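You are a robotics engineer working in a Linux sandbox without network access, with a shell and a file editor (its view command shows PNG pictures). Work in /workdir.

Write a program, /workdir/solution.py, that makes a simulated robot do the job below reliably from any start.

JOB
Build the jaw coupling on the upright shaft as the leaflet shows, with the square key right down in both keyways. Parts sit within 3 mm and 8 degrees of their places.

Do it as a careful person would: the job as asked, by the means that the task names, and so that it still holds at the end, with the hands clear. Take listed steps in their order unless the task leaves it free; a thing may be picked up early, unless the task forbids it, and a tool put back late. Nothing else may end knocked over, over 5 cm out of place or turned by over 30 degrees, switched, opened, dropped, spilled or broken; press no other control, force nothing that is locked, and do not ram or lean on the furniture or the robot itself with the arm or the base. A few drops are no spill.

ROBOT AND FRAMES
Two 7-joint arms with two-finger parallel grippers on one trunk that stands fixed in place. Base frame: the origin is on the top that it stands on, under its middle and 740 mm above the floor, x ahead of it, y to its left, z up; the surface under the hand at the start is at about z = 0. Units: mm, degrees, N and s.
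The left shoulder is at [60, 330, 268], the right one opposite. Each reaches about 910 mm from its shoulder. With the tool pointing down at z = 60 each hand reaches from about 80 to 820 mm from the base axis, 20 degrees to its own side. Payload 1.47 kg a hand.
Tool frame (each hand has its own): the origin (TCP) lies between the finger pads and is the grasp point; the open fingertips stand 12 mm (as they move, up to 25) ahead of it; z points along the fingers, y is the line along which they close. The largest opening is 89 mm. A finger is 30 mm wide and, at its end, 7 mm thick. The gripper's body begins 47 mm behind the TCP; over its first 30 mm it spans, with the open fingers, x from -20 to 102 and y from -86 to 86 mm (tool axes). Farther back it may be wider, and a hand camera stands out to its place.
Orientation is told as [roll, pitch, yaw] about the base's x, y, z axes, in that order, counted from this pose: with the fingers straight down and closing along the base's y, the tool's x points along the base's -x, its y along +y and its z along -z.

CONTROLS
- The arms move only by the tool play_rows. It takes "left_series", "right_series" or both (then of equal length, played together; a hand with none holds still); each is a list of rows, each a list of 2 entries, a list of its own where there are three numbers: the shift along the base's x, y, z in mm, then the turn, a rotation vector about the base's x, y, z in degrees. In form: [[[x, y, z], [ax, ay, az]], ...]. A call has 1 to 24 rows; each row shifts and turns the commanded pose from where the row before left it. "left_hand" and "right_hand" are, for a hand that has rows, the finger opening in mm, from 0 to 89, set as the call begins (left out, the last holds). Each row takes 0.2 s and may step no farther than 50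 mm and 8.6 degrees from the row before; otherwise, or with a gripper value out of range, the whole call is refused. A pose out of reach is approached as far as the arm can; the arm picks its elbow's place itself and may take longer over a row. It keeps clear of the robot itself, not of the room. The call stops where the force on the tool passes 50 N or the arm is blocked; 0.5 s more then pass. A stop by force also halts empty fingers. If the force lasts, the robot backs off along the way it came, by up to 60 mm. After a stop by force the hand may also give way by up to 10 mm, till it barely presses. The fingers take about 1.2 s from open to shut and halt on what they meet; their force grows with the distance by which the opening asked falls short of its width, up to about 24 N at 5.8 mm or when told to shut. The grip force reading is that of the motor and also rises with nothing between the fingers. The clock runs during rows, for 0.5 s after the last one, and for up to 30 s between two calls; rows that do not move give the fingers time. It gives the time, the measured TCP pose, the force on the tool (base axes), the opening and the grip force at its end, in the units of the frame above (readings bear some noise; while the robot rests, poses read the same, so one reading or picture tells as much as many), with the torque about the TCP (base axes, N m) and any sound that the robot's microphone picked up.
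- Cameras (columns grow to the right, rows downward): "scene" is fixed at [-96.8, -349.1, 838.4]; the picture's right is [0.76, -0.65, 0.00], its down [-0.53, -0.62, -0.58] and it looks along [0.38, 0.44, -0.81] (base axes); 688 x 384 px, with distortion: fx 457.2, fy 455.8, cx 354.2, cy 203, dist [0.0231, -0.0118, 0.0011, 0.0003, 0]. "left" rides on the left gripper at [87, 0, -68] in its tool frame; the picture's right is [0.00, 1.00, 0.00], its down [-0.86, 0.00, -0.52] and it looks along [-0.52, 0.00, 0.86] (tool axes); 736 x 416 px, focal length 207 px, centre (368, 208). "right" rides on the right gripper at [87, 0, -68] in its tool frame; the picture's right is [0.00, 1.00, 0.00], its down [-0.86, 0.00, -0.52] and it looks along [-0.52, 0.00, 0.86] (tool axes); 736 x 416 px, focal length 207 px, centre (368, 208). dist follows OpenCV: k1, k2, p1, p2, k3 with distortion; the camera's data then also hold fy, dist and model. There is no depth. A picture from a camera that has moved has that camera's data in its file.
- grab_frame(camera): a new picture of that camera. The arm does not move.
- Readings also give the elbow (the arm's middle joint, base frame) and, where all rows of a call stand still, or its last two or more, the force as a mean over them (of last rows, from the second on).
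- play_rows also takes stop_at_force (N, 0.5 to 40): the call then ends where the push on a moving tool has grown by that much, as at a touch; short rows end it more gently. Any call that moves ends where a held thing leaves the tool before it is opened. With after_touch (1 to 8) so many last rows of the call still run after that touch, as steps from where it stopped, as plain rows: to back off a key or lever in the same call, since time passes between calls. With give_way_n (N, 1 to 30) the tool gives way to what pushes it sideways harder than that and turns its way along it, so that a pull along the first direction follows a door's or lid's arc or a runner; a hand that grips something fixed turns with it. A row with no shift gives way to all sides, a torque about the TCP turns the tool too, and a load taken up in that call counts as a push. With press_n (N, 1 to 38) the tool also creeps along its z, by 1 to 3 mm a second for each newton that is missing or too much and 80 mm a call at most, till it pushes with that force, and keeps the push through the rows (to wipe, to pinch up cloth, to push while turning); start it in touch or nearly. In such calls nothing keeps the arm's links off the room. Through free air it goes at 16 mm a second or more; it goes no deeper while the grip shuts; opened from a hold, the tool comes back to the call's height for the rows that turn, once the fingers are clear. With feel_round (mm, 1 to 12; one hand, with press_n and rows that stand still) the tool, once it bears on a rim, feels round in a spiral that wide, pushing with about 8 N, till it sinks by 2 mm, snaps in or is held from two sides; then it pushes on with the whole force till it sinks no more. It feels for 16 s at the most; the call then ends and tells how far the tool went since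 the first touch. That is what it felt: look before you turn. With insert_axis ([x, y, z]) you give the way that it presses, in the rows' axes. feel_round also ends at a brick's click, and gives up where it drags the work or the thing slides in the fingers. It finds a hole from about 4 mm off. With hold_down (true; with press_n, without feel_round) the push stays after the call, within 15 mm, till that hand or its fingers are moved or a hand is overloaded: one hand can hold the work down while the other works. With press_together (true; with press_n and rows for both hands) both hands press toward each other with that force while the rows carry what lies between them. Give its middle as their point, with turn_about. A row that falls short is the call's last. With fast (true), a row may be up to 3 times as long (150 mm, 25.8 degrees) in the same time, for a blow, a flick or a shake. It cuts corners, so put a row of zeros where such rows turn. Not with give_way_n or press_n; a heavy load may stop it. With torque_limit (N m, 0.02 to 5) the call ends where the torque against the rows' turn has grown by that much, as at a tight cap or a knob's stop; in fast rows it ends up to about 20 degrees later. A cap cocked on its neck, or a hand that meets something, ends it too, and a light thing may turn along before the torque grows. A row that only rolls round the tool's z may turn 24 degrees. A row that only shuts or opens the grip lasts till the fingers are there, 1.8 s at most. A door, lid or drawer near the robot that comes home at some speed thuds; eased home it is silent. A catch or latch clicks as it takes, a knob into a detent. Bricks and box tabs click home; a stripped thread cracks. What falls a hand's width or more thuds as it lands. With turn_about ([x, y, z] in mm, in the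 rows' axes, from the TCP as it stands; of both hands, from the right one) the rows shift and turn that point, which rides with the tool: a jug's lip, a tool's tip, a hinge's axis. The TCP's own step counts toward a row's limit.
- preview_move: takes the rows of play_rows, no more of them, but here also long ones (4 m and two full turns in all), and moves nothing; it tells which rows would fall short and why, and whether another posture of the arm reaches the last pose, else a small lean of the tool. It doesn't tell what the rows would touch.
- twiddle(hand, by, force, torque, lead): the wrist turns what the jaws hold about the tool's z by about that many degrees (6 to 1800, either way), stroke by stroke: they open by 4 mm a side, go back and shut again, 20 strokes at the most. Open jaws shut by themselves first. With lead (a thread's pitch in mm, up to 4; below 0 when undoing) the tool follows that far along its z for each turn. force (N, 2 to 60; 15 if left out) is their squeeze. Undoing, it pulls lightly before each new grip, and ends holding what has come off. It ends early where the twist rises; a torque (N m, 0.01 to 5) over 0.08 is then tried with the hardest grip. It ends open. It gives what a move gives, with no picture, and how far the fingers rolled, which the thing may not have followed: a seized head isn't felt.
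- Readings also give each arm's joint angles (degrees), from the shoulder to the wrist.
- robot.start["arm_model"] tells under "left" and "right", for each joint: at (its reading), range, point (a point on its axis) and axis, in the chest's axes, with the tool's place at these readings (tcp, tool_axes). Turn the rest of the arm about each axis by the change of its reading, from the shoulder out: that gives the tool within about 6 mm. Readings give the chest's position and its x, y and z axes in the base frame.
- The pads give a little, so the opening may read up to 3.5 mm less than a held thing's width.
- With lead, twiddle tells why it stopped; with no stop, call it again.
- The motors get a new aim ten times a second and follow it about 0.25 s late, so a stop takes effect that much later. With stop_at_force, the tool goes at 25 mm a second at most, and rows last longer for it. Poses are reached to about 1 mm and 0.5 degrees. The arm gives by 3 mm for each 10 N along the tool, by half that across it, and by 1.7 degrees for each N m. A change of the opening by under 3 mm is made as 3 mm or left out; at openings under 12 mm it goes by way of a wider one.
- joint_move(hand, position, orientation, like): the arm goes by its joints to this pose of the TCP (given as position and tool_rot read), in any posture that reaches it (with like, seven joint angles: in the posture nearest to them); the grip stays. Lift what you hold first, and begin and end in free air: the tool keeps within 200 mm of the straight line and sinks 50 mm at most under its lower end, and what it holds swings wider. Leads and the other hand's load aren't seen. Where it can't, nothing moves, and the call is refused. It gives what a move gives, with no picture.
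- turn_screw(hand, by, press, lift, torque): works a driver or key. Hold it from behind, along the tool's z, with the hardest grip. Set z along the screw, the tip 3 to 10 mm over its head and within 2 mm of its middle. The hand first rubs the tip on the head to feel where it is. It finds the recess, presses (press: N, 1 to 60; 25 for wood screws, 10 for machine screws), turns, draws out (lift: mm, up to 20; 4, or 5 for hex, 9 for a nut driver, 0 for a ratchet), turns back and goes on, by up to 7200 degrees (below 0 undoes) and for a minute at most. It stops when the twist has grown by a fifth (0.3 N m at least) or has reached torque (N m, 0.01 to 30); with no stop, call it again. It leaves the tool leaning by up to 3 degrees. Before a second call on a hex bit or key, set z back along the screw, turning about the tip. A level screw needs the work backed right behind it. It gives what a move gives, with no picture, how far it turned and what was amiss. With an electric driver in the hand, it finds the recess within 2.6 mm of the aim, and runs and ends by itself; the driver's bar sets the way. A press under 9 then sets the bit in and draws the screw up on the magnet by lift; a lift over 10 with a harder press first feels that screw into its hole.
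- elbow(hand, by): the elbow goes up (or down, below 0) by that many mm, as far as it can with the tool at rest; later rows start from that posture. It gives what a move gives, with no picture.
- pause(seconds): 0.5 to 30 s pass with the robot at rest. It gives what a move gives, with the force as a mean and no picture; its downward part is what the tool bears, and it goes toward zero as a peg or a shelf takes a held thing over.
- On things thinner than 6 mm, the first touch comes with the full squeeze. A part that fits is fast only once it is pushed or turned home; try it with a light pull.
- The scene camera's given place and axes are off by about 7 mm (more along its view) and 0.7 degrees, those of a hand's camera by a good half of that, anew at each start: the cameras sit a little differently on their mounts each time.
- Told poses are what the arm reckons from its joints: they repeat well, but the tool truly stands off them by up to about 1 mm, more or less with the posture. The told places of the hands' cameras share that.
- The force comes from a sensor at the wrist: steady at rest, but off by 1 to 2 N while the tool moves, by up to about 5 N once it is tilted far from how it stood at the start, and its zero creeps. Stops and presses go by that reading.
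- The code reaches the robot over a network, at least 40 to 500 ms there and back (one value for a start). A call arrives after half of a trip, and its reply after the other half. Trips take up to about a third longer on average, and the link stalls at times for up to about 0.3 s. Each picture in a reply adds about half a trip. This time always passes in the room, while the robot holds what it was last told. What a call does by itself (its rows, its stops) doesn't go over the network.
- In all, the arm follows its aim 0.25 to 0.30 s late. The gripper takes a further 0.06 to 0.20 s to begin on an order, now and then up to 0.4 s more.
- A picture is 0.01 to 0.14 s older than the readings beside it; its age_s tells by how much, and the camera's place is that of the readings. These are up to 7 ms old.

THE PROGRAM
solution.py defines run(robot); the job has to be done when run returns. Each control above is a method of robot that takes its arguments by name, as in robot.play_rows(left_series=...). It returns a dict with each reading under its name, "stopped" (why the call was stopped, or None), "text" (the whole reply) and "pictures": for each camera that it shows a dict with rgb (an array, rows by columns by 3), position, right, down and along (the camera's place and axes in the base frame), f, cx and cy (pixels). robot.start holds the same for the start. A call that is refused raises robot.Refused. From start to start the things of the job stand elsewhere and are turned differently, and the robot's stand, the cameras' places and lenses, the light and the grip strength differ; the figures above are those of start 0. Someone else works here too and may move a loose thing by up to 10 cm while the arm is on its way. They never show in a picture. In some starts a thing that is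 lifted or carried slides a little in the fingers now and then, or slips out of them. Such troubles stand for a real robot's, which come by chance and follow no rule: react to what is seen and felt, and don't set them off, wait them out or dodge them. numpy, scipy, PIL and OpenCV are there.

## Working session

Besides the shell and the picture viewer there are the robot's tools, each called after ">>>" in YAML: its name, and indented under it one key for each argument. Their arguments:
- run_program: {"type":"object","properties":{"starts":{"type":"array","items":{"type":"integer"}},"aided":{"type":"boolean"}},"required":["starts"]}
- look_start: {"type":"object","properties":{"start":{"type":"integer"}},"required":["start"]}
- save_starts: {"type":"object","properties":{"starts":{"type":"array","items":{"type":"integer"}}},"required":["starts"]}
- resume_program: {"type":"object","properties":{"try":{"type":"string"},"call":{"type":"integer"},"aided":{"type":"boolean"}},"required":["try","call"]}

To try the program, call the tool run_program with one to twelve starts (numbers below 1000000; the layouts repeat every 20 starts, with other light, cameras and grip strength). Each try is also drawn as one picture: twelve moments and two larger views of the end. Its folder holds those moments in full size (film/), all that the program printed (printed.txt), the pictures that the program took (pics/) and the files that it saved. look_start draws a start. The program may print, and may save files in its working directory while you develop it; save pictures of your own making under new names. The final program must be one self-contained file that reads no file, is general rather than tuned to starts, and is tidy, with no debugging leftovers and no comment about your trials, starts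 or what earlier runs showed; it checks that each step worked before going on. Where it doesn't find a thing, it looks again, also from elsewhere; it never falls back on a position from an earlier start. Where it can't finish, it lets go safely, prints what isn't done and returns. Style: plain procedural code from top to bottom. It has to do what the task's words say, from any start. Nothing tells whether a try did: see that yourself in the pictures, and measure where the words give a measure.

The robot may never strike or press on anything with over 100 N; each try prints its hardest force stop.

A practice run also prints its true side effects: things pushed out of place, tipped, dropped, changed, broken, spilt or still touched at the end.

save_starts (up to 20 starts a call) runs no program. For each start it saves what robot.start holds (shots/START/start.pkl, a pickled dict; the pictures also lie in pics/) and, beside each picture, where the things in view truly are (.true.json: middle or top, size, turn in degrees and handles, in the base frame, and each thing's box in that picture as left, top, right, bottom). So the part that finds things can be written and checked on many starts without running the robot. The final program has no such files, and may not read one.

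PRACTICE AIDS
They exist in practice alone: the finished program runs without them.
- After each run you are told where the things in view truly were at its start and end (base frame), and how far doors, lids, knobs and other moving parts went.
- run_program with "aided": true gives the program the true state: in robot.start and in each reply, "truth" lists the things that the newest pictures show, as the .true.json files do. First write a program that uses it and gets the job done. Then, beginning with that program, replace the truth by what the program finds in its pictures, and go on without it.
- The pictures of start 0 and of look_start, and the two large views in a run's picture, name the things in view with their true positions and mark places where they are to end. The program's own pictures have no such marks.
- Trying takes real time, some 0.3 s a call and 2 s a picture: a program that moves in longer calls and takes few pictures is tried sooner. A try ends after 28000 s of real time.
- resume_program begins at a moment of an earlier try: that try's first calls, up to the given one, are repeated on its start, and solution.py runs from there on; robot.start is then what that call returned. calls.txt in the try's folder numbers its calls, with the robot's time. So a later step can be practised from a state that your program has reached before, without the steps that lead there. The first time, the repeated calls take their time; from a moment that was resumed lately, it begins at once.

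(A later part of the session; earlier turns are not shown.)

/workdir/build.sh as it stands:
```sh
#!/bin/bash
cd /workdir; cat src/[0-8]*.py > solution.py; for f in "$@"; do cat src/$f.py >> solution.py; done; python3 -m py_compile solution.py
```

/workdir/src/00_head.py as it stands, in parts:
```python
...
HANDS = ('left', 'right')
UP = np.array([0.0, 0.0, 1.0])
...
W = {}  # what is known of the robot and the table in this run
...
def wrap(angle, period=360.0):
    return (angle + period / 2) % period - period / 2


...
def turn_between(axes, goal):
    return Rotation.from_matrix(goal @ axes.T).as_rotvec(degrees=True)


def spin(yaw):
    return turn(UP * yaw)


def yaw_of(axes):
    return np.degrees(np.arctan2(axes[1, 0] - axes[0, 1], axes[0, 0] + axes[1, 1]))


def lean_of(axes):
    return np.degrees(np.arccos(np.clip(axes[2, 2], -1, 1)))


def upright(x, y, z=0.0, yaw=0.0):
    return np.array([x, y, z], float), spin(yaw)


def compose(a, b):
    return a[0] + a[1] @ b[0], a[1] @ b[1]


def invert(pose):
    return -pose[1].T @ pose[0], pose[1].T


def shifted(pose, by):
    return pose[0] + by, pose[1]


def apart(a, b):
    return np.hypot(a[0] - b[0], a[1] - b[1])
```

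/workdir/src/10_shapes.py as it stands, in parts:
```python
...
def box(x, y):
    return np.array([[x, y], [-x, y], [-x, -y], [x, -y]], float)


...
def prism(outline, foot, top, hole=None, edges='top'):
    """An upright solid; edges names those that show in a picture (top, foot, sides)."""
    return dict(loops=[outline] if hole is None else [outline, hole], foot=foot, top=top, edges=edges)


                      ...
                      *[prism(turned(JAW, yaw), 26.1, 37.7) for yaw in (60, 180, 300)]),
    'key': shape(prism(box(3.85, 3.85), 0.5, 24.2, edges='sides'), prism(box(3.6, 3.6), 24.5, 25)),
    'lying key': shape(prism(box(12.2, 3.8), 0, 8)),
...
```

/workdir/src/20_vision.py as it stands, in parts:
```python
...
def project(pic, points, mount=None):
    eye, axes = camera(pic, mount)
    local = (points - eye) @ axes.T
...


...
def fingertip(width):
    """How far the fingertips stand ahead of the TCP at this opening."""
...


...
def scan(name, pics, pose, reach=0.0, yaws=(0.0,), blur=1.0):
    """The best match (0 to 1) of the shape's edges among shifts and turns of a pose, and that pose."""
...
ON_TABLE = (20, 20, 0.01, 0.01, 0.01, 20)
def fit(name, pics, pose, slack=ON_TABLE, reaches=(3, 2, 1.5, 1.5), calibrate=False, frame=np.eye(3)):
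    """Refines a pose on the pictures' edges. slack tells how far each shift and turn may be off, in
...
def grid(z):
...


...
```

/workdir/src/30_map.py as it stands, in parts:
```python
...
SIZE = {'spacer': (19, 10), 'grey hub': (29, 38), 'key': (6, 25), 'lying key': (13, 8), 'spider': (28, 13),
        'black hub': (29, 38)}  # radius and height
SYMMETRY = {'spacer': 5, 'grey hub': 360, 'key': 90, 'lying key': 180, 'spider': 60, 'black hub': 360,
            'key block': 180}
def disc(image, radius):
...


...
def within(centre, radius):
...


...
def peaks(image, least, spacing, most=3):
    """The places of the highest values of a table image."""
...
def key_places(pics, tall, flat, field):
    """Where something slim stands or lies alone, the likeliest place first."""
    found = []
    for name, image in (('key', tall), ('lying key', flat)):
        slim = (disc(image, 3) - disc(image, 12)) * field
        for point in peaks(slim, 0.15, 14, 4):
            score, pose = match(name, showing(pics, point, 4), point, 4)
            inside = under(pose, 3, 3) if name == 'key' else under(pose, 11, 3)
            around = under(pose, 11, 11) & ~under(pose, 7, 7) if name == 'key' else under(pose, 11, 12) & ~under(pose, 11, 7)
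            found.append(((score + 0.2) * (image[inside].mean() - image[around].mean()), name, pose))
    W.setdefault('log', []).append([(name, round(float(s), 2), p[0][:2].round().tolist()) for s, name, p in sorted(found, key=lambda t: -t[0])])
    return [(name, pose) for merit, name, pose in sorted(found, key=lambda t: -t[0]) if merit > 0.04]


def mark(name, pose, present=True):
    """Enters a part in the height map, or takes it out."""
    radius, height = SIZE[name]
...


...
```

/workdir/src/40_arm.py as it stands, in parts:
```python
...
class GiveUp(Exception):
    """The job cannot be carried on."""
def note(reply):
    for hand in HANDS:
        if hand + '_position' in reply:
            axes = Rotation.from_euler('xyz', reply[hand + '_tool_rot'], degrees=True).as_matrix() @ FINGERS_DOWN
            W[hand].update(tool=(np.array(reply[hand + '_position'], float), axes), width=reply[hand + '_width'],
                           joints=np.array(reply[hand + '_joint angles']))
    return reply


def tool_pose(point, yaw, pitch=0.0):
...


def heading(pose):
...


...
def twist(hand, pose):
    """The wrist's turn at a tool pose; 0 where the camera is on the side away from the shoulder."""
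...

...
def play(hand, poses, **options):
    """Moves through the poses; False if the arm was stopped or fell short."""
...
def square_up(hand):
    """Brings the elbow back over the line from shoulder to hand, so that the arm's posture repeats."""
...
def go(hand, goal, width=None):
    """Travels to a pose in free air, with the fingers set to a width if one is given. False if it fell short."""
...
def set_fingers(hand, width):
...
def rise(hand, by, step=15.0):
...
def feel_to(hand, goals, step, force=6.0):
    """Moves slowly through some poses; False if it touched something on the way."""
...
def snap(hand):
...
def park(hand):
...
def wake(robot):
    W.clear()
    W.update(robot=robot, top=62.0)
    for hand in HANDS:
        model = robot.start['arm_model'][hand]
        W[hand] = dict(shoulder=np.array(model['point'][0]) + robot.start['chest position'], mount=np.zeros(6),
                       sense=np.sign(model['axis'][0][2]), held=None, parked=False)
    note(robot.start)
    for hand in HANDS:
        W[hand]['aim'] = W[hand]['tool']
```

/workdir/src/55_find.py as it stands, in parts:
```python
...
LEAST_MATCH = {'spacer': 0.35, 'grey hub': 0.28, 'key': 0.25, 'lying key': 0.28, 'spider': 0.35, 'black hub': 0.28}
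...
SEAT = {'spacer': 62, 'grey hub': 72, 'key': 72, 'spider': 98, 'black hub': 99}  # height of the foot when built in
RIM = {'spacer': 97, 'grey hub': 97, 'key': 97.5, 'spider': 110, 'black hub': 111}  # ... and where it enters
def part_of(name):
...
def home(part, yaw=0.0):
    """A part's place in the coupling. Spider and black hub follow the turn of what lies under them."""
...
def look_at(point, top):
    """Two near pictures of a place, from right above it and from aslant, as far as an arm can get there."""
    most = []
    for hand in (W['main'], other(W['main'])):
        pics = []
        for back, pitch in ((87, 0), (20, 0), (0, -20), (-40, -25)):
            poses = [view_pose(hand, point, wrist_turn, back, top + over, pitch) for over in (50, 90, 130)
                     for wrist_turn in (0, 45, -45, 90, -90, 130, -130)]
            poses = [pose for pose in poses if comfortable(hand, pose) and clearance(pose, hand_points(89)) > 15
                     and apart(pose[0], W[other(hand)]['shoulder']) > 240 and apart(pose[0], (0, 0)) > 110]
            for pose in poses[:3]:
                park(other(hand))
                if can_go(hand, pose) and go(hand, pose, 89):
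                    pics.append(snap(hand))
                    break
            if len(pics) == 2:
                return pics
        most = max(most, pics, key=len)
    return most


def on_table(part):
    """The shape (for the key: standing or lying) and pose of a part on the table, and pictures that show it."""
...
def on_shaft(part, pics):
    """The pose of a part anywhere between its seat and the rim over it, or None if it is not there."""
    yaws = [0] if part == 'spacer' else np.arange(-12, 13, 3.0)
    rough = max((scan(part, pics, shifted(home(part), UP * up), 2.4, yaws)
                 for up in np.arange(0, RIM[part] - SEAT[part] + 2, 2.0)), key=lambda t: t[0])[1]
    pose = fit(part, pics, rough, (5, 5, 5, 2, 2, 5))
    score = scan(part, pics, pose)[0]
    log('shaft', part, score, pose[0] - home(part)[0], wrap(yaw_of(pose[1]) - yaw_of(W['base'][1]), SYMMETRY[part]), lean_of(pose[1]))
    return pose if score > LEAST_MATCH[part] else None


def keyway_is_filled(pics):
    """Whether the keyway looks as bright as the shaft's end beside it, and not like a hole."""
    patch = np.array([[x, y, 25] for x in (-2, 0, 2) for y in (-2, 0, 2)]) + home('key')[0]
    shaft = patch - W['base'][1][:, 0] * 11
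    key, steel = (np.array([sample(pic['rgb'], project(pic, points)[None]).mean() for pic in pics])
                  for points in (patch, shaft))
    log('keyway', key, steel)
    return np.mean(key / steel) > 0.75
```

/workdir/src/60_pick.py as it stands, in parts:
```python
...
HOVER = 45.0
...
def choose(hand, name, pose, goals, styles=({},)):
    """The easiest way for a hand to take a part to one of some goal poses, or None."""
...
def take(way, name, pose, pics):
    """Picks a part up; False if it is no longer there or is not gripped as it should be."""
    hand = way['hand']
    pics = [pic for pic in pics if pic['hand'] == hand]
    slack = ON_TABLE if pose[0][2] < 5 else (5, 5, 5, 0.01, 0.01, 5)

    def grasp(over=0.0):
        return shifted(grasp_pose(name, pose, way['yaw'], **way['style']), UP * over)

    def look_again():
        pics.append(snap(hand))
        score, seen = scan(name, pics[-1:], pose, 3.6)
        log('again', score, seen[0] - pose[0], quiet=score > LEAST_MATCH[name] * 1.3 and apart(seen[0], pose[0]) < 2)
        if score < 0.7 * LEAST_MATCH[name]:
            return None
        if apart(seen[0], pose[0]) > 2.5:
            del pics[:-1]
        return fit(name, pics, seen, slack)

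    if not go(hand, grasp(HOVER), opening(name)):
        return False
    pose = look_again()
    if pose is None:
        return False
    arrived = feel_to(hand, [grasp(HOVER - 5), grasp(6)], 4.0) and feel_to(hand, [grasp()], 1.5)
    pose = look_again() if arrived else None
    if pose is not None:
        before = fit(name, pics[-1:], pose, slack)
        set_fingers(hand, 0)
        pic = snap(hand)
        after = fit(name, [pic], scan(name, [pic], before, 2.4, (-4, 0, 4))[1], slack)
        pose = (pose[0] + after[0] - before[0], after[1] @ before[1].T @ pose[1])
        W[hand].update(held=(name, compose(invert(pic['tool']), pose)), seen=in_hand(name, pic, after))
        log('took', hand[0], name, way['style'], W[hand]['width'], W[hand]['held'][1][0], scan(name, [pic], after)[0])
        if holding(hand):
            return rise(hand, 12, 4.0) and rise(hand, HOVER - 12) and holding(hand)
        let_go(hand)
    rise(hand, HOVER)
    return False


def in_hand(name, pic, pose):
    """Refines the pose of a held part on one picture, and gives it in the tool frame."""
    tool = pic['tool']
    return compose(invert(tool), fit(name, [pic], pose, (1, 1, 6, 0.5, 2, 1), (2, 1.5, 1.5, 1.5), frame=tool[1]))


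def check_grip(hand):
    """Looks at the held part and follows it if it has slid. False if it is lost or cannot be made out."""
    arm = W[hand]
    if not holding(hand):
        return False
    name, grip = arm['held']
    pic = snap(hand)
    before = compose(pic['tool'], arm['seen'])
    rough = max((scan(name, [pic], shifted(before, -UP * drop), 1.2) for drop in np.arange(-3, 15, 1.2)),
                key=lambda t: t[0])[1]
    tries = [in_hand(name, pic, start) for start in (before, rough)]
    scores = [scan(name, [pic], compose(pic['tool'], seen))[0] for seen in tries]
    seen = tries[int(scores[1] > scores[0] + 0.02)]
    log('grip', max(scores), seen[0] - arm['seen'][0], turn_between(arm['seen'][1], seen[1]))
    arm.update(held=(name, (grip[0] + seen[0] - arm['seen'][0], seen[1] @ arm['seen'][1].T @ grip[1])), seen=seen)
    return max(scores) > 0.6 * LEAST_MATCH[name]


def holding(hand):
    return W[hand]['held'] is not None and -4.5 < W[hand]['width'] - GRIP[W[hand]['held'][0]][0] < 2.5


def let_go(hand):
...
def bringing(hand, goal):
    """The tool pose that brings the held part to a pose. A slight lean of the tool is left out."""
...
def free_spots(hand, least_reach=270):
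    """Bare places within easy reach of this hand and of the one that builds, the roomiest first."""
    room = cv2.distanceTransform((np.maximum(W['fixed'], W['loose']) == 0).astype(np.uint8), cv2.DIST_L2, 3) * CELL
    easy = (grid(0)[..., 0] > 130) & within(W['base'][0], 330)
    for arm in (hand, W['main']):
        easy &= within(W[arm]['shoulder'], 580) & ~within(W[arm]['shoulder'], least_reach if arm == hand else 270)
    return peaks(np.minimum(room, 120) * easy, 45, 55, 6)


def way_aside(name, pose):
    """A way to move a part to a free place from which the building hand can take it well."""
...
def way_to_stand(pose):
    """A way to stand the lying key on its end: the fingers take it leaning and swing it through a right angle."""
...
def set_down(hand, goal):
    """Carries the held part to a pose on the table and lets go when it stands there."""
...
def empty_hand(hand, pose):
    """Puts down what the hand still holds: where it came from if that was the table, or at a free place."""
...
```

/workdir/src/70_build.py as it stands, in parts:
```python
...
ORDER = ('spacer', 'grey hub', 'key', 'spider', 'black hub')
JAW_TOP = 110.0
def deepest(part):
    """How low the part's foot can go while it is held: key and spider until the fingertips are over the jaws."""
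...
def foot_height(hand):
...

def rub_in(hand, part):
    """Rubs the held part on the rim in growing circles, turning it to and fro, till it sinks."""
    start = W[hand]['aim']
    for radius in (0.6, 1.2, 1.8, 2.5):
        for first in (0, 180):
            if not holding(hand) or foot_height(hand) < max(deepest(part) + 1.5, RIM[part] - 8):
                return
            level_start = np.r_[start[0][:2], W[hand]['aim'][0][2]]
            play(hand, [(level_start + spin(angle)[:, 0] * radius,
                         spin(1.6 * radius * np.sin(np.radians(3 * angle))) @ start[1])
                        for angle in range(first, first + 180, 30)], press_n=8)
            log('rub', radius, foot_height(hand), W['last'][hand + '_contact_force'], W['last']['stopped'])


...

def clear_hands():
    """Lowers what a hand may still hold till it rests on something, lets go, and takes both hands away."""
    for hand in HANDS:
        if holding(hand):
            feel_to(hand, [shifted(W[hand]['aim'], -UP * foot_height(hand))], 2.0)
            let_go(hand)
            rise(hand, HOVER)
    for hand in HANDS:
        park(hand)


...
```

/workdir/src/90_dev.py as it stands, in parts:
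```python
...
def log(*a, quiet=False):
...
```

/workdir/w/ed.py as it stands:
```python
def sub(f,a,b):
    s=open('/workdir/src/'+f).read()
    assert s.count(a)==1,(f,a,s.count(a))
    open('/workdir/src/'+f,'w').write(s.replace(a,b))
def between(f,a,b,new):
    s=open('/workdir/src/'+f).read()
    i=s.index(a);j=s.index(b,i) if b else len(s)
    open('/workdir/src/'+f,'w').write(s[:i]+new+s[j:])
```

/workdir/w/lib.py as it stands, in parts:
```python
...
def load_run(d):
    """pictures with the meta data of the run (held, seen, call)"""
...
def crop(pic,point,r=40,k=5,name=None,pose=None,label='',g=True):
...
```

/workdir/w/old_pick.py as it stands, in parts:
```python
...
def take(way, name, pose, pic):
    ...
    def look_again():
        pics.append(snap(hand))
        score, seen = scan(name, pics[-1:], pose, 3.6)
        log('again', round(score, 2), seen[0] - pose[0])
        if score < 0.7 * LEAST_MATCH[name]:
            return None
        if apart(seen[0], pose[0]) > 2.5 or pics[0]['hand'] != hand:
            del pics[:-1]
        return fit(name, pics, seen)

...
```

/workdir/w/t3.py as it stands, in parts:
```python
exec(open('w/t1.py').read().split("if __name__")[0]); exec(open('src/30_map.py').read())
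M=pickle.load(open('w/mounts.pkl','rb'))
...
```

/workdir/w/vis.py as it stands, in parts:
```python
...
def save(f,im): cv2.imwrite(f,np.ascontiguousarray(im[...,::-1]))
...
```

View /workdir/w/a.png

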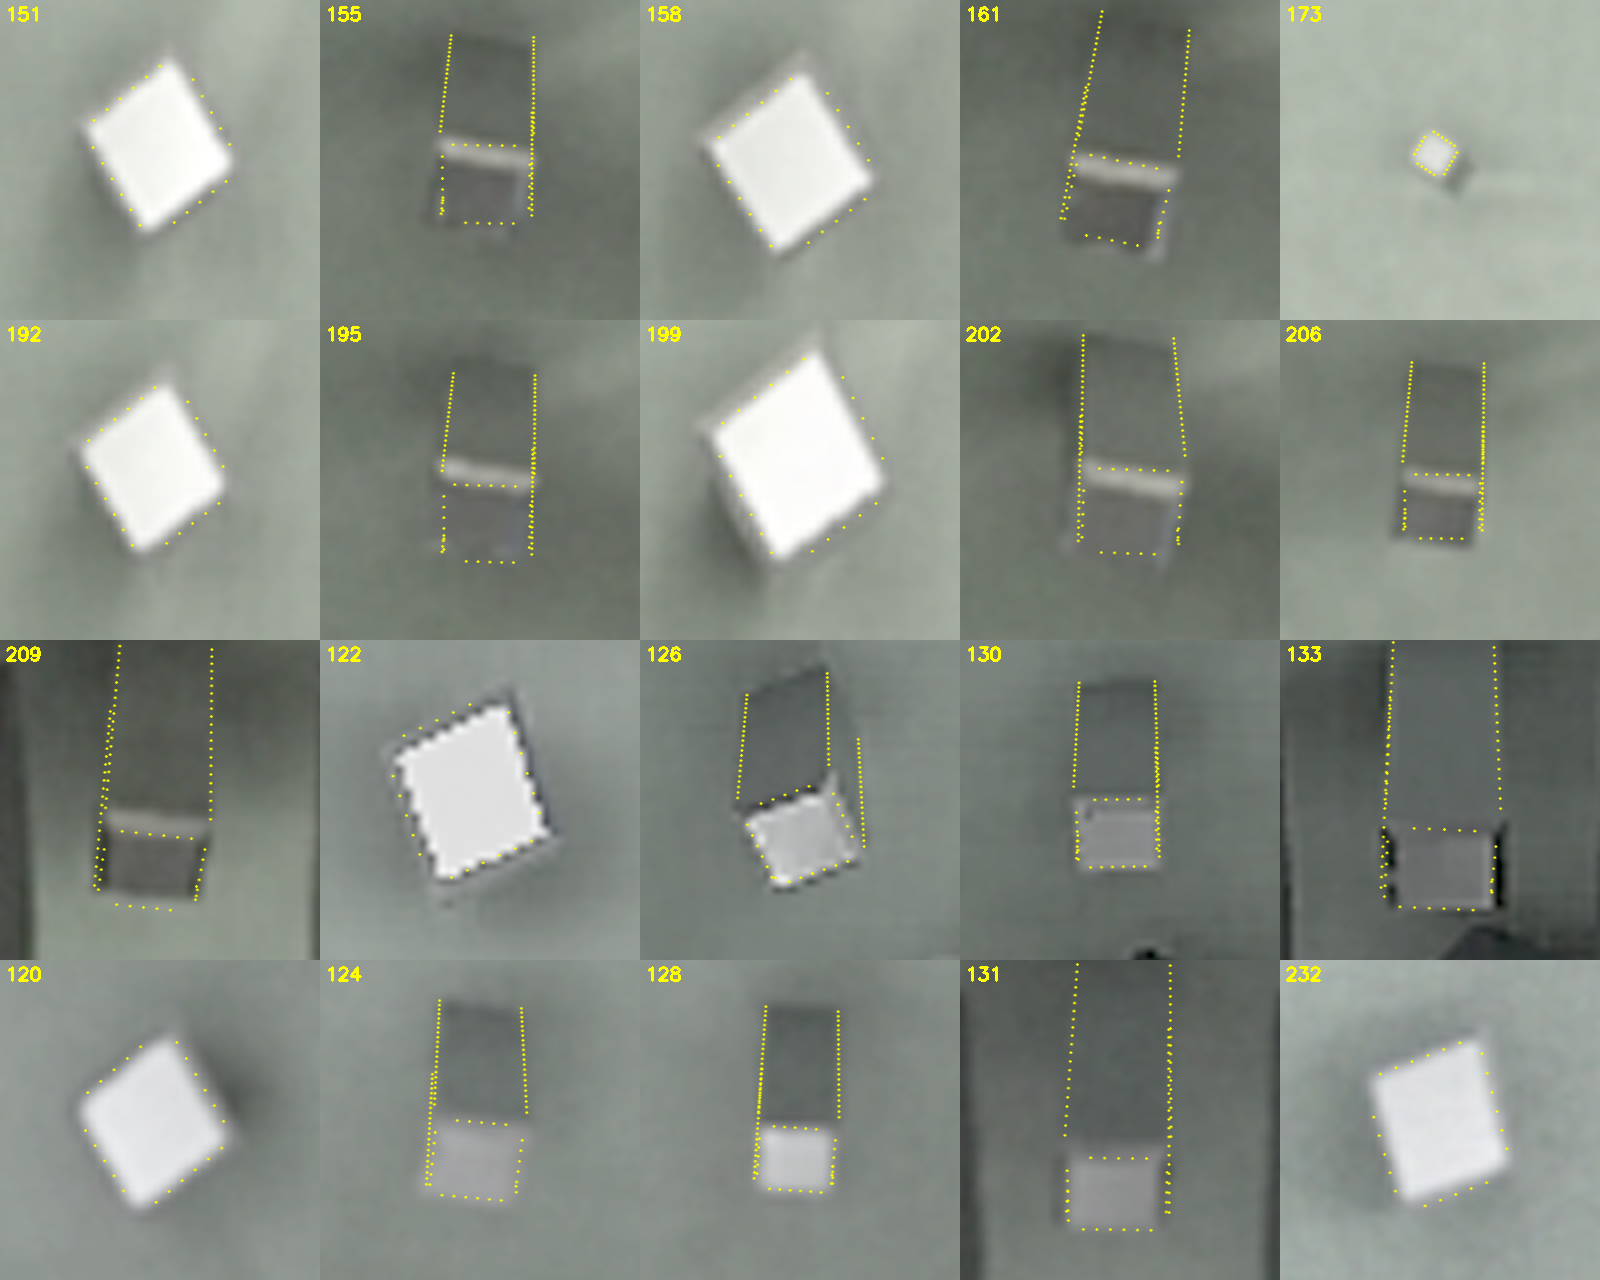

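```bash
cd /workdir && python3 - <<'E'
exec(open('/workdir/w/ed.py').read())
sub('10_shapes.py',"prism(box(3.85, 3.85), 0.5, 24.2, edges='sides'), prism(box(3.6, 3.6), 24.5, 25)","prism(box(3.6, 3.6), 0, 25)")
between('60_pick.py',"    if pose is not None:\n        before","def holding(hand)",'''    if pose is not None:
        close_on(hand, name, pose, pics[-1], way['yaw'])
        log('took', hand[0], name, way['style'], W[hand]['width'], W[hand]['held'][1][0])
        if holding(hand):
            return rise(hand, 12, 4.0) and rise(hand, HOVER - 12) and holding(hand)
        let_go(hand)
    rise(hand, HOVER)
    return False


def close_on(hand, name, pose, pic, yaw):
    """Shuts the fingers and notes how the part sits in them. The key is too dark there to be measured,
    but the pads square it and bring it to their middle."""
    arm = W[hand]
    set_fingers(hand, 0)
    if part_of(name) == 'key':
        grip = compose(invert(arm['tool']), (pose[0], spin(heading(arm['tool']) - yaw)))
        grip[0][1] = arm['middle']
    else:
        before = fit(name, [pic], pose)
        pic = snap(hand)
        after = fit(name, [pic], scan(name, [pic], before, 2.4, (-4, 0, 4))[1])
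        grip = compose(invert(arm['tool']), (pose[0] + after[0] - before[0], after[1] @ before[1].T @ pose[1]))
        arm['seen'] = in_hand(name, pic, after)
    arm['held'] = (name, grip)


def in_hand(name, pic, pose):
    """Refines the pose of a held part on one picture, and gives it in the tool frame."""
    tool = pic['tool']
    return compose(invert(tool), fit(name, [pic], pose, (1.5, 1, 6, 0.5, 2, 4), (2, 1.5, 1.5, 1.5), frame=tool[1]))


def check_grip(hand):
    """Looks at the held part and follows it if it has slid. False if it is lost or cannot be made out."""
    arm = W[hand]
    if not holding(hand) or part_of(arm['held'][0]) == 'key':
        return holding(hand)
    name, grip = arm['held']
    pic = snap(hand)
    before = compose(pic['tool'], arm['seen'])
    yaws = [0] if name == 'spacer' else np.arange(-12, 13, 3.0)
    rough = max((scan(name, [pic], shifted(before, -UP * drop), 2.4, yaws) for drop in np.arange(-3, 15, 1.2)),
                key=lambda t: t[0])[1]
    tries = [in_hand(name, pic, start) for start in (before, rough)]
    scores = [scan(name, [pic], compose(pic['tool'], seen))[0] for seen in tries]
    seen = tries[int(scores[1] > scores[0] + 0.02)]
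    log('grip', max(scores), seen[0] - arm['seen'][0], turn_between(arm['seen'][1], seen[1]))
    if max(scores) < 0.8 * LEAST_MATCH[name]:
        return False
    grip = (grip[0] + seen[0] - arm['seen'][0], seen[1] @ arm['seen'][1].T @ grip[1])
    arm.update(held=(name, grip), seen=seen, middle=0.5 * (arm['middle'] + np.clip(grip[0][1], -1, 1)))
    return True


''')
sub('60_pick.py',"""    slack = ON_TABLE if pose[0][2] < 5 else (5, 5, 5, 0.01, 0.01, 5)
""","")
sub('60_pick.py',"return fit(name, pics, seen, slack)","return fit(name, pics, seen)")
sub('60_pick.py',"    easy = (grid(0)[..., 0] > 130) & within(W['base'][0], 330)","    easy = (grid(0)[..., 0] > 150) & within(W['base'][0], 330)")
sub('60_pick.py',"return peaks(np.minimum(room, 120) * easy, 45, 55, 6)","return peaks(disc(np.minimum(room, 90) * easy, 20) * (room > 45) * easy, 30, 55, 6)")
sub('40_arm.py',"held=None, parked=False)","held=None, middle=0.0, parked=False)")
between('55_find.py',"    pose = fit(part, pics, rough, (5, 5, 5, 2, 2, 5))","def keyway_is_filled",'''    pose = fit(part, pics, rough, (5, 5, 5, 2, 2, 5))
    score = scan(part, pics, pose)[0]
    log('shaft', part, score, pose[0] - home(part)[0], lean_of(pose[1]))
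    if pose[0][2] < SEAT[part] + 4:
        pose = fit(part, pics, upright(*pose[0][:2], SEAT[part], yaw_of(pose[1])))
    return pose if score > LEAST_MATCH[part] else None


''')
sub('55_find.py',"return np.mean(key / steel) > 0.75","return np.min(key / steel) > 0.65")
between('70_build.py',"def rub_in","def clear_hands",'''def entered(hand, part):
    return holding(hand) and foot_height(hand) < max(deepest(part) + 1.5, RIM[part] - 8)


def rub_in(hand, part):
    """Rubs the held part on the rim in growing circles, turning it to and fro, till it sinks."""
    start = W[hand]['aim']
    for radius in (0.6, 1.2, 1.8, 2.5):
        for first in (0, 180):
            if not holding(hand) or entered(hand, part):
                return
            centre = np.r_[start[0][:2], W[hand]['aim'][0][2]]
            play(hand, [(centre + spin(angle)[:, 0] * radius, spin(1.6 * radius * np.sin(np.radians(3 * angle))) @ start[1])
                        for angle in range(first, first + 180, 30)], press_n=7)
            log('rub', radius, foot_height(hand), W['last'][hand + '_contact_force'], W['last']['stopped'])


def insert(hand, part, goal):
    """Brings the held part over the shaft, feels it in and lets go. It stays in the hand if it does not go in."""
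    def at(height):
        return bringing(hand, (np.r_[goal[0][:2], height], goal[1]))

    end = deepest(part) if part in ('key', 'spider') else SEAT[part] - 4
    if not go(hand, at(RIM[part] + 20)):
        return
    square_up(hand)
    for _ in range(2):
        if not check_grip(hand):
            return
        feel_to(hand, [at(RIM[part] + 15), at(RIM[part] + 5)], 2.5)
        feel_to(hand, [at(end)], 1.0, 7.0)
        log('down', foot_height(hand), W['last'][hand + '_contact_force'])
        if holding(hand) and foot_height(hand) > deepest(part) + 1.5:
            rub_in(hand, part)
            if entered(hand, part):
                feel_to(hand, [shifted(W[hand]['aim'], UP * (end - foot_height(hand)))], 1.0, 10.0)
                log('down', foot_height(hand), W['last'][hand + '_contact_force'])
        if entered(hand, part):
            let_go(hand)
            rise(hand, HOVER, 8.0)
        if not holding(hand):
            return
        rise(hand, RIM[part] + 20 - foot_height(hand), 4.0)


def press_down(part):
    """Pushes the key (with one finger, between the jaws) or the spider (with the shut fingers) right down.
    False if the fingertip stays too high."""
    hand = W['main']
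    width, aside, top = (45, 27.5, 98) if part == 'key' else (0, 0, 111)
    poses = [tool_pose(np.r_[home(part)[0][:2], top + fingertip(width)], yaw_of(W['base'][1]) + yaw) for yaw in (0, 180)]
    pose = min(poses, key=lambda pose: abs(twist(hand, pose)))
    pose = shifted(pose, -pose[1][:, 1] * aside)
    if not go(hand, shifted(pose, UP * 32), width):
        return False
    for force in (10.0, 22.0, 10.0):
        feel_to(hand, [shifted(pose, -UP * 0.5 * force)], 1.5, force)
        proud = W[hand]['tool'][0][2] - pose[0][2]
        log('press', force, proud, W['last'][hand + '_contact_force'])
        rise(hand, 8, 4.0)
        if proud < 1.5 and force == 10:
            break
    rise(hand, HOVER - 8)
    return proud < 1.5


def inspect(part):
    """Sees whether a part sits as it should. If it is on the shaft but does not, also tells how it was found."""
    down = part not in ('key', 'spider') or press_down(part)
    shown = 'grey hub' if part == 'key' else part
    pics = look_at(W['base'][0], RIM[shown] + SIZE[shown][1] * (shown != 'grey hub') + 13 * (shown == 'grey hub'))
    if not pics:
        raise GiveUp('the shaft cannot be seen')
    pose = on_shaft(shown, pics)
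    if pose is None:
        return False, None
    off = wrap(yaw_of(pose[1]) - yaw_of(W['base'][1]), SYMMETRY[shown])
    seated = down and pose[0][2] < SEAT[shown] + 1 and apart(pose[0], W['base'][0]) < 2.5
    seated = seated and abs(off) < (1.5 if part == 'grey hub' else 6) and (part != 'key' or keyway_is_filled(pics))
    log('seated', seated, pose[0][:2] - W['base'][0][:2], off)
    if seated:
        W['jaw turn'] = off
    return seated, (None if seated or part == 'key' else (part, pose, pics))


def build(part, found=None):
    """Gets one part into its place, however often it has to be found and taken anew."""
    for _ in range(16):
        W['top'] = JAW_TOP if part in ORDER[2:] else SEAT[part]
        name, pose, pics = found or on_table(part)
        found = None
        mark(name, pose, False)
        homes = [shifted(home(part, yaw), UP * (deepest(part) - SEAT[part]))
                 for yaw in range(0, 360, max(15, SYMMETRY[part]))]
        direct = choose(W['main'], name, pose, homes) if name == part else None
        way = direct or (way_to_stand(pose) if name != part else None) or way_aside(name, pose)
        if way is None:
            raise GiveUp(f'neither hand can take the {part} where it is')
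        hand = way['hand']
        if take(way, name, pose, pics):
            if direct:
                insert(hand, part, way['goal'])
            else:
                set_down(hand, way['goal'])
        at_shaft = apart(W[hand]['tool'][0], W['base'][0]) < 50
        left_there = at_shaft and not holding(hand)
        empty_hand(hand, pose)
        if left_there:
            seated, found = inspect(part)
            if seated:
                return
        if at_shaft and part == 'key':
            seated, turned_hub = inspect('grey hub')
            if not seated:
                build('grey hub', turned_hub)
    raise GiveUp(f'the {part} would not go into its place')


''')
sub('70_build.py',"pics = look_at(W['base'][0], RIM[shown] + SIZE[shown][1] * (shown != 'grey hub') + 13 * (shown == 'grey hub'))","pics = look_at(W['base'][0], SEAT[shown] + SIZE[shown][1] + 12)")
sub('70_build.py',"""    for hand in HANDS:
        park(hand)
""","""    W['top'] = SEAT['black hub'] + SIZE['black hub'][1]
    for hand in HANDS:
        park(hand)
""")
sub('55_find.py',"for over in (50, 90, 130)","for over in (50, 90, 130)")
E
python3 w/k4.py; sed -i "s/exec(open('src\/30_map.py').read())/exec(open('src\/30_map.py').read())/" w/t3.py; python3 w/t3.py 41 43 45 47 48 51 54 55 56 57 | cut -c1-220
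```

```text
runs/012_start80 151 key 0.39 [0.58 0.19] [-0.05 -0.53] 0.5 lying key 0.19 [0.25 0.13] [-3.66 -7.61] 0.3
runs/012_start80 158 key 0.46 [0.61 0.31] [ 0.68 -0.17] -3.7 lying key 0.15 [0.24 0.05] [5.39 7.73] 0.9
runs/012_start80 168 key 0.25 [0.27 0.24] [ 1.17 -1.26] 0.4 lying key 0.05 [0.04 0.06] [ -3.84 -14.47] 44.6
runs/012_start80 192 key 0.37 [0.61 0.13] [ 0.6  -0.53] 0.7 lying key 0.19 [0.24 0.14] [-3.91 -7.43] -1.2
runs/012_start80 199 key 0.43 [0.61 0.25] [ 0.49 -0.73] -0.1 lying key 0.21 [0.26 0.15] [-3.75 -8.58] 1.2
runs/012_start82 49 key 0.36 [0.16 0.55] [-0.44 -0.05] 0.8 lying key 0.18 [0.23 0.13] [-2.89 -3.1 ] 10.9
runs/012_start84 120 key 0.54 [0.63 0.44] [-0.88  0.08] -0.5 lying key 0.18 [0.24 0.11] [-0.48  8.45] 2.1
runs/012_start88 232 key 0.47 [0.6  0.35] [-0.76  0.23] 1.1 lying key 0.17 [0.2  0.13] [-5.2   1.21] -5.3
41 7.8 {'spacer': 2, 'grey hub': 2, 'spider': 4, 'black hub': 1, 'key': 1}
     [235.0, -135.0, 13.0] [('key', 0.26, [235.0, -137.0]), ('lying key', 0.09, [229.0, -134.0]), ('lying key', 0.07, [288.0, -316.0]), ('lying key', 0.03, [94.0, -184.0]), ('lying key', -0.0, [103.0, -209.0])]
43 7.6 {'spacer': 1, 'grey hub': 1, 'spider': 1, 'black hub': 4, 'key': 1}
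     [393.0, 183.0, 13.0] [('key', 0.37, [394.0, 182.0]), ('lying key', 0.2, [397.0, 184.0]), ('lying key', 0.12, [300.0, -121.0]), ('lying key', 0.12, [325.0, -121.0]), ('lying key', 0.01, [150.0, 287.0])]
45 7.6 {'spacer': 1, 'grey hub': 2, 'spider': 0, 'black hub': 2, 'key': 1}
     [476.0, -46.0, 13.0] [('key', 0.29, [477.0, -46.0]), ('lying key', 0.18, [480.0, -43.0]), ('lying key', 0.05, [326.0, -315.0]), ('lying key', 0.01, [431.0, -511.0]), ('key', -0.01, [405.0, -509.0])]
47 7.7 {'spacer': 3, 'grey hub': 5, 'spider': 1, 'black hub': 2, 'key': 56}
     [153.0, -85.0, 13.0] [('lying key', 0.13, [184.0, -132.0]), ('lying key', 0.12, [147.0, -85.0]), ('key', 0.12, [153.0, -86.0]), ('lying key', 0.05, [40.0, -243.0]), ('key', 0.04, [183.0, -131.0])]
48 5.6 {'spacer': 1, 'grey hub': 1, 'spider': 0, 'black hub': 2, 'key': 0}
     [500.0, 160.0, 13.0] [('key', 0.38, [501.0, 160.0]), ('lying key', 0.23, [502.0, 157.0]), ('lying key', 0.1, [403.0, 3.0]), ('lying key', -0.0, [389.0, -64.0]), ('lying key', -0.0, [375.0, -64.0])]
51 5.3 {'spacer': 0, 'grey hub': 1, 'spider': 0, 'black hub': 1, 'key': 1}
     [435.0, 130.0, 13.0] [('key', 0.24, [435.0, 129.0]), ('lying key', 0.13, [435.0, 133.0]), ('lying key', 0.06, [318.0, 171.0]), ('key', 0.02, [448.0, 52.0])]
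54 5.8 {'spacer': 0, 'grey hub': 0, 'spider': 1, 'black hub': 1, 'key': 1}
     [441.0, -4.0, 13.0] [('key', 0.35, [442.0, -3.0]), ('lying key', 0.23, [441.0, -3.0]), ('lying key', 0.08, [370.0, -171.0]), ('lying key', 0.05, [291.0, -284.0]), ('lying key', 0.02, [258.0, -271.0])]
55 5.6 {'spacer': 4, 'grey hub': 1, 'spider': 1, 'black hub': 1, 'key': 1}
     [450.0, -141.0, 13.0] [('key', 0.28, [451.0, -142.0]), ('lying key', 0.12, [450.0, -149.0]), ('lying key', 0.07, [364.0, -315.0]), ('lying key', -0.01, [283.0, -315.0]), ('lying key', -0.02, [291.0, -313.0])]
56 5.5 {'spacer': 1, 'grey hub': 1, 'spider': 1, 'black hub': 2, 'key': 1}
     [306.0, 176.0, 13.0] [('key', 0.26, [306.0, 177.0]), ('lying key', 0.07, [305.0, 169.0]), ('lying key', 0.01, [390.0, 64.0]), ('lying key', -0.0, [547.0, 191.0]), ('lying key', -0.01, [554.0, 210.0])]
57 5.5 {'spacer': 1, 'grey hub': 0, 'spider': 0, 'black hub': 1, 'key': 1}
     [254.0, 12.0, 4.0] [('lying key', 0.61, [255.0, 13.0]), ('lying key', 0.41, [259.0, 14.0]), ('lying key', 0.08, [356.0, 70.0]), ('key', 0.02, [265.0, 18.0]), ('lying key', -0.01, [113.0, 96.0])]
```

```bash
cd /workdir && python3 - <<'E'
exec(open('/workdir/w/ed.py').read())
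sub('30_map.py',"""    return [(name, pose) for merit, name, pose in sorted(found, key=lambda t: -t[0]) if merit > 0.04]
""","""    found = [(name, pose) for merit, name, pose in sorted(found, key=lambda t: -t[0]) if merit > 0.04]
    return [(name, pose) for k, (name, pose) in enumerate(found) if all(apart(pose[0], p[0]) > 10 for _, p in found[:k])]
""")
E
./build.sh 90_dev
```

```text
(no output)
```

>>> run_program:
  starts: [81,83,85,86,87,89,90,91]

```text
start 81: the program ran to its end; ended at 397 s after 293 calls; force stops 0; side effects: none; picture: runs/013_start81/film.png
truly, at the start (base frame, mm): brass spacer middle [180.0, -374.0, 5.0], turned -7.0 degrees; grey jaw hub middle [135.0, -192.0, 19.0], turned -79.0 degrees; square key middle [235.0, -135.0, 13.0], turned 77.0 degrees; red spider middle [301.0, -395.0, 7.0], turned 140.0 degrees; black jaw hub middle [384.0, -581.0, 19.0], turned 82.0 degrees; key block middle [355.0, -100.0, 6.0], turned -90.0 degrees; leaflet middle [624.0, -336.0, 133.0], turned -91.0 degrees
truly, at the end (base frame, mm): brass spacer middle [285.0, -250.0, 67.0], turned 41.0 degrees; grey jaw hub middle [285.0, -250.0, 91.0], turned -90.0 degrees; square key middle [273.0, -250.0, 85.0], turned 1.0 degrees; red spider middle [285.0, -250.0, 105.0], turned -150.0 degrees; black jaw hub middle [284.0, -251.0, 118.0], turned -90.0 degrees; leaflet middle [624.0, -336.0, 133.0], turned -91.0 degrees
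The coupling is built.

start 83: the program ran to its end; ended at 350 s after 266 calls; force stops 0; side effects: none; picture: runs/013_start83/film.png
truly, at the start (base frame, mm): brass spacer middle [98.0, -42.0, 5.0], turned 164.0 degrees; grey jaw hub middle [183.0, 270.0, 19.0], turned 69.0 degrees; square key middle [393.0, 183.0, 13.0], turned -24.0 degrees; red spider middle [397.0, -21.0, 7.0], turned 56.0 degrees; black jaw hub middle [211.0, -257.0, 19.0], turned 105.0 degrees; key block middle [355.0, 100.0, 6.0], turned -90.0 degrees; leaflet middle [581.0, -21.0, 133.0], turned -97.0 degrees
truly, at the end (base frame, mm): brass spacer middle [285.0, -50.0, 67.0], turned 158.0 degrees; grey jaw hub middle [285.0, -50.0, 91.0], turned -90.0 degrees; red spider middle [397.0, -21.0, 7.0], turned 56.0 degrees; black jaw hub middle [211.0, -257.0, 19.0], turned 105.0 degrees
Not done, as neither hand can take the spider where it is. Still to be built in: spider, black hub.

start 85: the program ran to its end; ended at 454 s after 269 calls; force stops 0; side effects: none; picture: runs/013_start85/film.png
truly, at the start (base frame, mm): brass spacer middle [247.0, 16.0, 5.0], turned 4.0 degrees; grey jaw hub middle [434.0, -205.0, 19.0], turned 46.0 degrees; square key middle [476.0, -46.0, 13.0], turned 33.0 degrees; red spider middle [266.0, -403.0, 7.0], turned 171.0 degrees; black jaw hub middle [409.0, -474.0, 19.0], turned -55.0 degrees; key block middle [355.0, -100.0, 6.0], turned -90.0 degrees; leaflet middle [635.0, -190.0, 133.0], turned -83.0 degrees
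truly, at the end (base frame, mm): brass spacer middle [285.0, -250.0, 67.0], turned -23.0 degrees; grey jaw hub middle [285.0, -250.0, 91.0], turned -90.0 degrees; red spider middle [285.0, -250.0, 105.0], turned 90.0 degrees; black jaw hub middle [285.0, -250.0, 118.0], turned -90.0 degrees
The coupling is built.

start 86: the program ran to its end; ended at 544 s after 347 calls; force stops 0; side effects: none; picture: runs/013_start86/film.png
truly, at the start (base frame, mm): brass spacer middle [477.0, -93.0, 5.0], turned 46.0 degrees; grey jaw hub middle [467.0, 206.0, 19.0], turned 109.0 degrees; square key middle [292.0, 9.0, 13.0], turned -157.0 degrees; red spider middle [141.0, 13.0, 7.0], turned 163.0 degrees; black jaw hub middle [338.0, -239.0, 19.0], turned -139.0 degrees; key block middle [405.0, 50.0, 6.0], turned -90.0 degrees; leaflet middle [643.0, -43.0, 133.0], turned -89.0 degrees
truly, at the end (base frame, mm): grey jaw hub middle [335.0, -100.0, 91.0], turned -90.0 degrees; square key middle [323.0, -100.0, 85.0], turned 89.0 degrees; red spider middle [335.0, -100.0, 105.0], turned 91.0 degrees; black jaw hub middle [335.0, -100.0, 118.0], turned -89.0 degrees
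The coupling is built.

start 87: the program ran to its end; ended at 329 s after 231 calls; force stops 0; side effects: none; picture: runs/013_start87/film.png
truly, at the start (base frame, mm): brass spacer middle [127.0, -26.0, 5.0], turned -2.0 degrees; grey jaw hub middle [314.0, 104.0, 19.0], turned -23.0 degrees; square key middle [153.0, -85.0, 13.0], turned 67.0 degrees; red spider middle [256.0, -490.0, 7.0], turned -55.0 degrees; black jaw hub middle [79.0, -201.0, 19.0], turned 136.0 degrees; leaflet middle [489.0, -187.0, 133.0], turned -78.0 degrees; key block middle [305.0, -50.0, 6.0], turned -90.0 degrees
truly, at the end (base frame, mm): brass spacer middle [235.0, -200.0, 67.0], turned -67.0 degrees; grey jaw hub middle [235.0, -200.0, 91.0], turned -89.0 degrees; square key middle [223.0, -200.0, 85.0], turned 1.0 degrees; red spider middle [236.0, -200.0, 105.0], turned 90.0 degrees; black jaw hub middle [79.0, -201.0, 19.0], turned 136.0 degrees; leaflet middle [489.0, -187.0, 133.0], turned -78.0 degrees
Not done, as neither hand can take the black hub where it is. Still to be built in: black hub.

start 89: the program ran to its end; ended at 470 s after 273 calls; force stops 0; side effects: none; picture: runs/013_start89/film.png
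truly, at the start (base frame, mm): brass spacer middle [466.0, 70.0, 5.0], turned -16.0 degrees; grey jaw hub middle [215.0, 75.0, 19.0], turned -93.0 degrees; square key middle [483.0, 125.0, 13.0], turned 67.0 degrees; red spider middle [465.0, -160.0, 7.0], turned 1.0 degrees; black jaw hub middle [182.0, -175.0, 19.0], turned -160.0 degrees; key block middle [405.0, 150.0, 6.0], turned -90.0 degrees; leaflet middle [687.0, 90.0, 133.0], turned -99.0 degrees
truly, at the end (base frame, mm): brass spacer middle [335.0, 0.0, 67.0], turned -31.0 degrees; grey jaw hub middle [335.0, 0.0, 91.0], turned -90.0 degrees; red spider middle [335.0, 0.0, 105.0], turned -30.0 degrees; black jaw hub middle [335.0, 0.0, 118.0], turned -90.0 degrees; key block middle [405.0, 150.0, 6.0], turned -90.0 degrees
The coupling is built.

start 90: the program ran to its end; ended at 424 s after 273 calls; force stops 0; side effects: none; picture: runs/013_start90/film.png
truly, at the start (base frame, mm): brass spacer middle [143.0, 56.0, 5.0], turned -152.0 degrees; grey jaw hub middle [416.0, -2.0, 19.0], turned -150.0 degrees; square key middle [408.0, 265.0, 13.0], turned -96.0 degrees; red spider middle [440.0, -254.0, 7.0], turned 71.0 degrees; black jaw hub middle [355.0, -121.0, 19.0], turned -180.0 degrees; key block middle [355.0, 200.0, 6.0], turned -90.0 degrees; leaflet middle [643.0, 137.0, 133.0], turned -95.0 degrees
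truly, at the end (base frame, mm): brass spacer middle [285.0, 50.0, 67.0], turned -167.0 degrees; grey jaw hub middle [285.0, 50.0, 91.0], turned -91.0 degrees; red spider middle [285.0, 50.0, 105.0], turned 89.0 degrees; black jaw hub middle [285.0, 50.0, 118.0], turned -92.0 degrees; key block middle [355.0, 200.0, 6.0], turned -90.0 degrees
The coupling is built.

start 91: the program ran to its end; ended at 702 s after 580 calls; force stops 0; side effects: none; picture: runs/013_start91/film.png
truly, at the start (base frame, mm): brass spacer middle [227.0, 5.0, 5.0], turned 34.0 degrees; grey jaw hub middle [228.0, 248.0, 19.0], turned 2.0 degrees; square key middle [435.0, 130.0, 13.0], turned 152.0 degrees; red spider middle [303.0, -224.0, 7.0], turned 122.0 degrees; black jaw hub middle [449.0, 12.0, 19.0], turned 53.0 degrees; key block middle [405.0, 250.0, 6.0], turned -90.0 degrees
truly, at the end (base frame, mm): grey jaw hub middle [335.0, 100.0, 91.0], turned -90.0 degrees; red spider middle [335.0, 101.0, 105.0], turned 150.0 degrees; black jaw hub middle [526.0, -43.0, 19.0], turned 55.0 degrees; key block middle [405.0, 250.0, 6.0], turned -90.0 degrees
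153 !! play_rows stopped in row 5 (left hand): the held t () (172,-106,74) -> (200,-71,156)
321 !! play_rows stopped in row 6 (left hand): the held t () (448,12,82) -> (437,22,202)
Not done, as the black hub would not go into its place. Still to be built in: black hub.
```

```bash
cd /workdir; grep -v -e ' again ' runs/013_start91/log.txt | sed -n '8,200p' | cut -c1-110 | awk 'NR<75'; echo; tail -4 runs/013_start83/log.txt; tail -4 runs/013_start87/log.txt
```

```text
123 took l grey hub {'pitch': -15, 'edge': 8} 58.0 (10,-0.5,32)
128 grip 0.46 (-0.2,0.9,-0.2) (0,0,0)
130 set grey hub (0,-0.1,0)
140 find grey hub 0.56 (172,-106) -120.1
150 took l grey hub {} 58.0 (-0.5,-0.3,29)
153 !! play_rows stopped in row 5 (left hand): the held t () (172,-106,74) -> (200,-71,156)
160 find grey hub 0.11 (186,-99) 40.9
188 find grey hub 0.57 (195,-86) -117.0
198 took l grey hub {} 58.0 (-0.4,-0.5,29)
204 grip 0.53 (-0.1,0.4,-0.3) (-0.1,-0.2,0)
207 down 72.4 (-0.1,-0.2,-2.9)
217 shaft grey hub 0.60 (-1.2,0.3,-0.2) 0.89
217 seated True (-1.0,0.3) -0.28
225 find key 0.44 (435,130) 59.9
235 took l key {} 8.1 (-0.1,0,42)
242 down 95.0 (-0.4,-0.2,0.1)
248 press 10.0 -0.69 (-2.9,-0.6,7.6)
258 shaft grey hub 0.60 (-0.9,0.3,-0.6) 0.71
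258 keyway (255,121) (254,150)
258 seated True (-0.9,0.3) -1.1
265 find spider 0.76 (303,-223) 32.4
276 took l spider {} 55.7 (0,0.4,27)
282 grip 0.61 (0,-0.6,2.8) (0.2,-0.1,0)
284 down 107.6 (-0.7,0.5,1.5)
291 press 10.0 0.20 (-2.2,3.3,12)
301 shaft spider 0.76 (0.1,0.6,0.4) 0.32
301 seated True (0,0.6) 0.09
307 find black hub 0.56 (448,13) -41.3
318 took l black hub {} 58.0 (-0.3,-0.8,37)
321 !! play_rows stopped in row 6 (left hand): the held t () (448,12,82) -> (437,22,202)
328 find black hub 0.02 (451,25) -147.0
356 find black hub 0.29 (525,-42) 108.6
373 find black hub 0.30 (526,-42) 146.6
389 find black hub 0.30 (526,-42) 145.3
404 find black hub 0.31 (526,-42) 146.5
419 find black hub 0.29 (525,-42) 146.8
434 find black hub 0.30 (525,-42) 145.7
449 find black hub 0.31 (526,-42) 145.9
464 find black hub 0.30 (526,-42) 145.2
479 find black hub 0.28 (526,-42) 179.1
494 find black hub 0.29 (526,-42) 144.1
509 find black hub 0.30 (526,-42) 143.8
524 find black hub 0.29 (526,-42) 145.1
539 find black hub 0.30 (526,-42) 142.8
554 find black hub 0.29 (526,-42) 146.5
570 find black hub 0.30 (526,-42) 145.3

257 shaft grey hub 0.59 (-1.0,-0.2,-0.7) 0.80
257 keyway (255,110) (255,151)
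257 seated True (-0.8,0) -1.0
264 find spider 0.76 (397,-20) 86.4
195 press 10.0 0.50 (-0.4,0,0.8)
206 shaft spider 0.76 (0.6,0.2,-0.3) 1.2
206 seated True (0.4,0.3) -0.09
213 find black hub 0.57 (79,-202) 44.9
```

```bash
cd /workdir && cat > w/s4.py <<'E'
exec(open('w/lib.py').read())
# usage: run first last x y z r k
d='runs/'+sys.argv[1];P=load_run(d);a,b=int(sys.argv[2]),int(sys.argv[3]);pt=[float(v) for v in sys.argv[4:7]];r,k=(int(sys.argv[7]),int(sys.argv[8])) if len(sys.argv)>7 else (100,2)
ims=[crop(p,pt,r,k,label=p['tag'][0]) for p in P if a<=p['call']<=b and (np.abs(project(p,np.array(pt))-[368,208])<[368,208]).all()]
save('w/a.png',mosaic(ims[:12],4))
E
python3 w/s4.py 013_start91 322 375 526 -43 19
```

```text
(no output)
```

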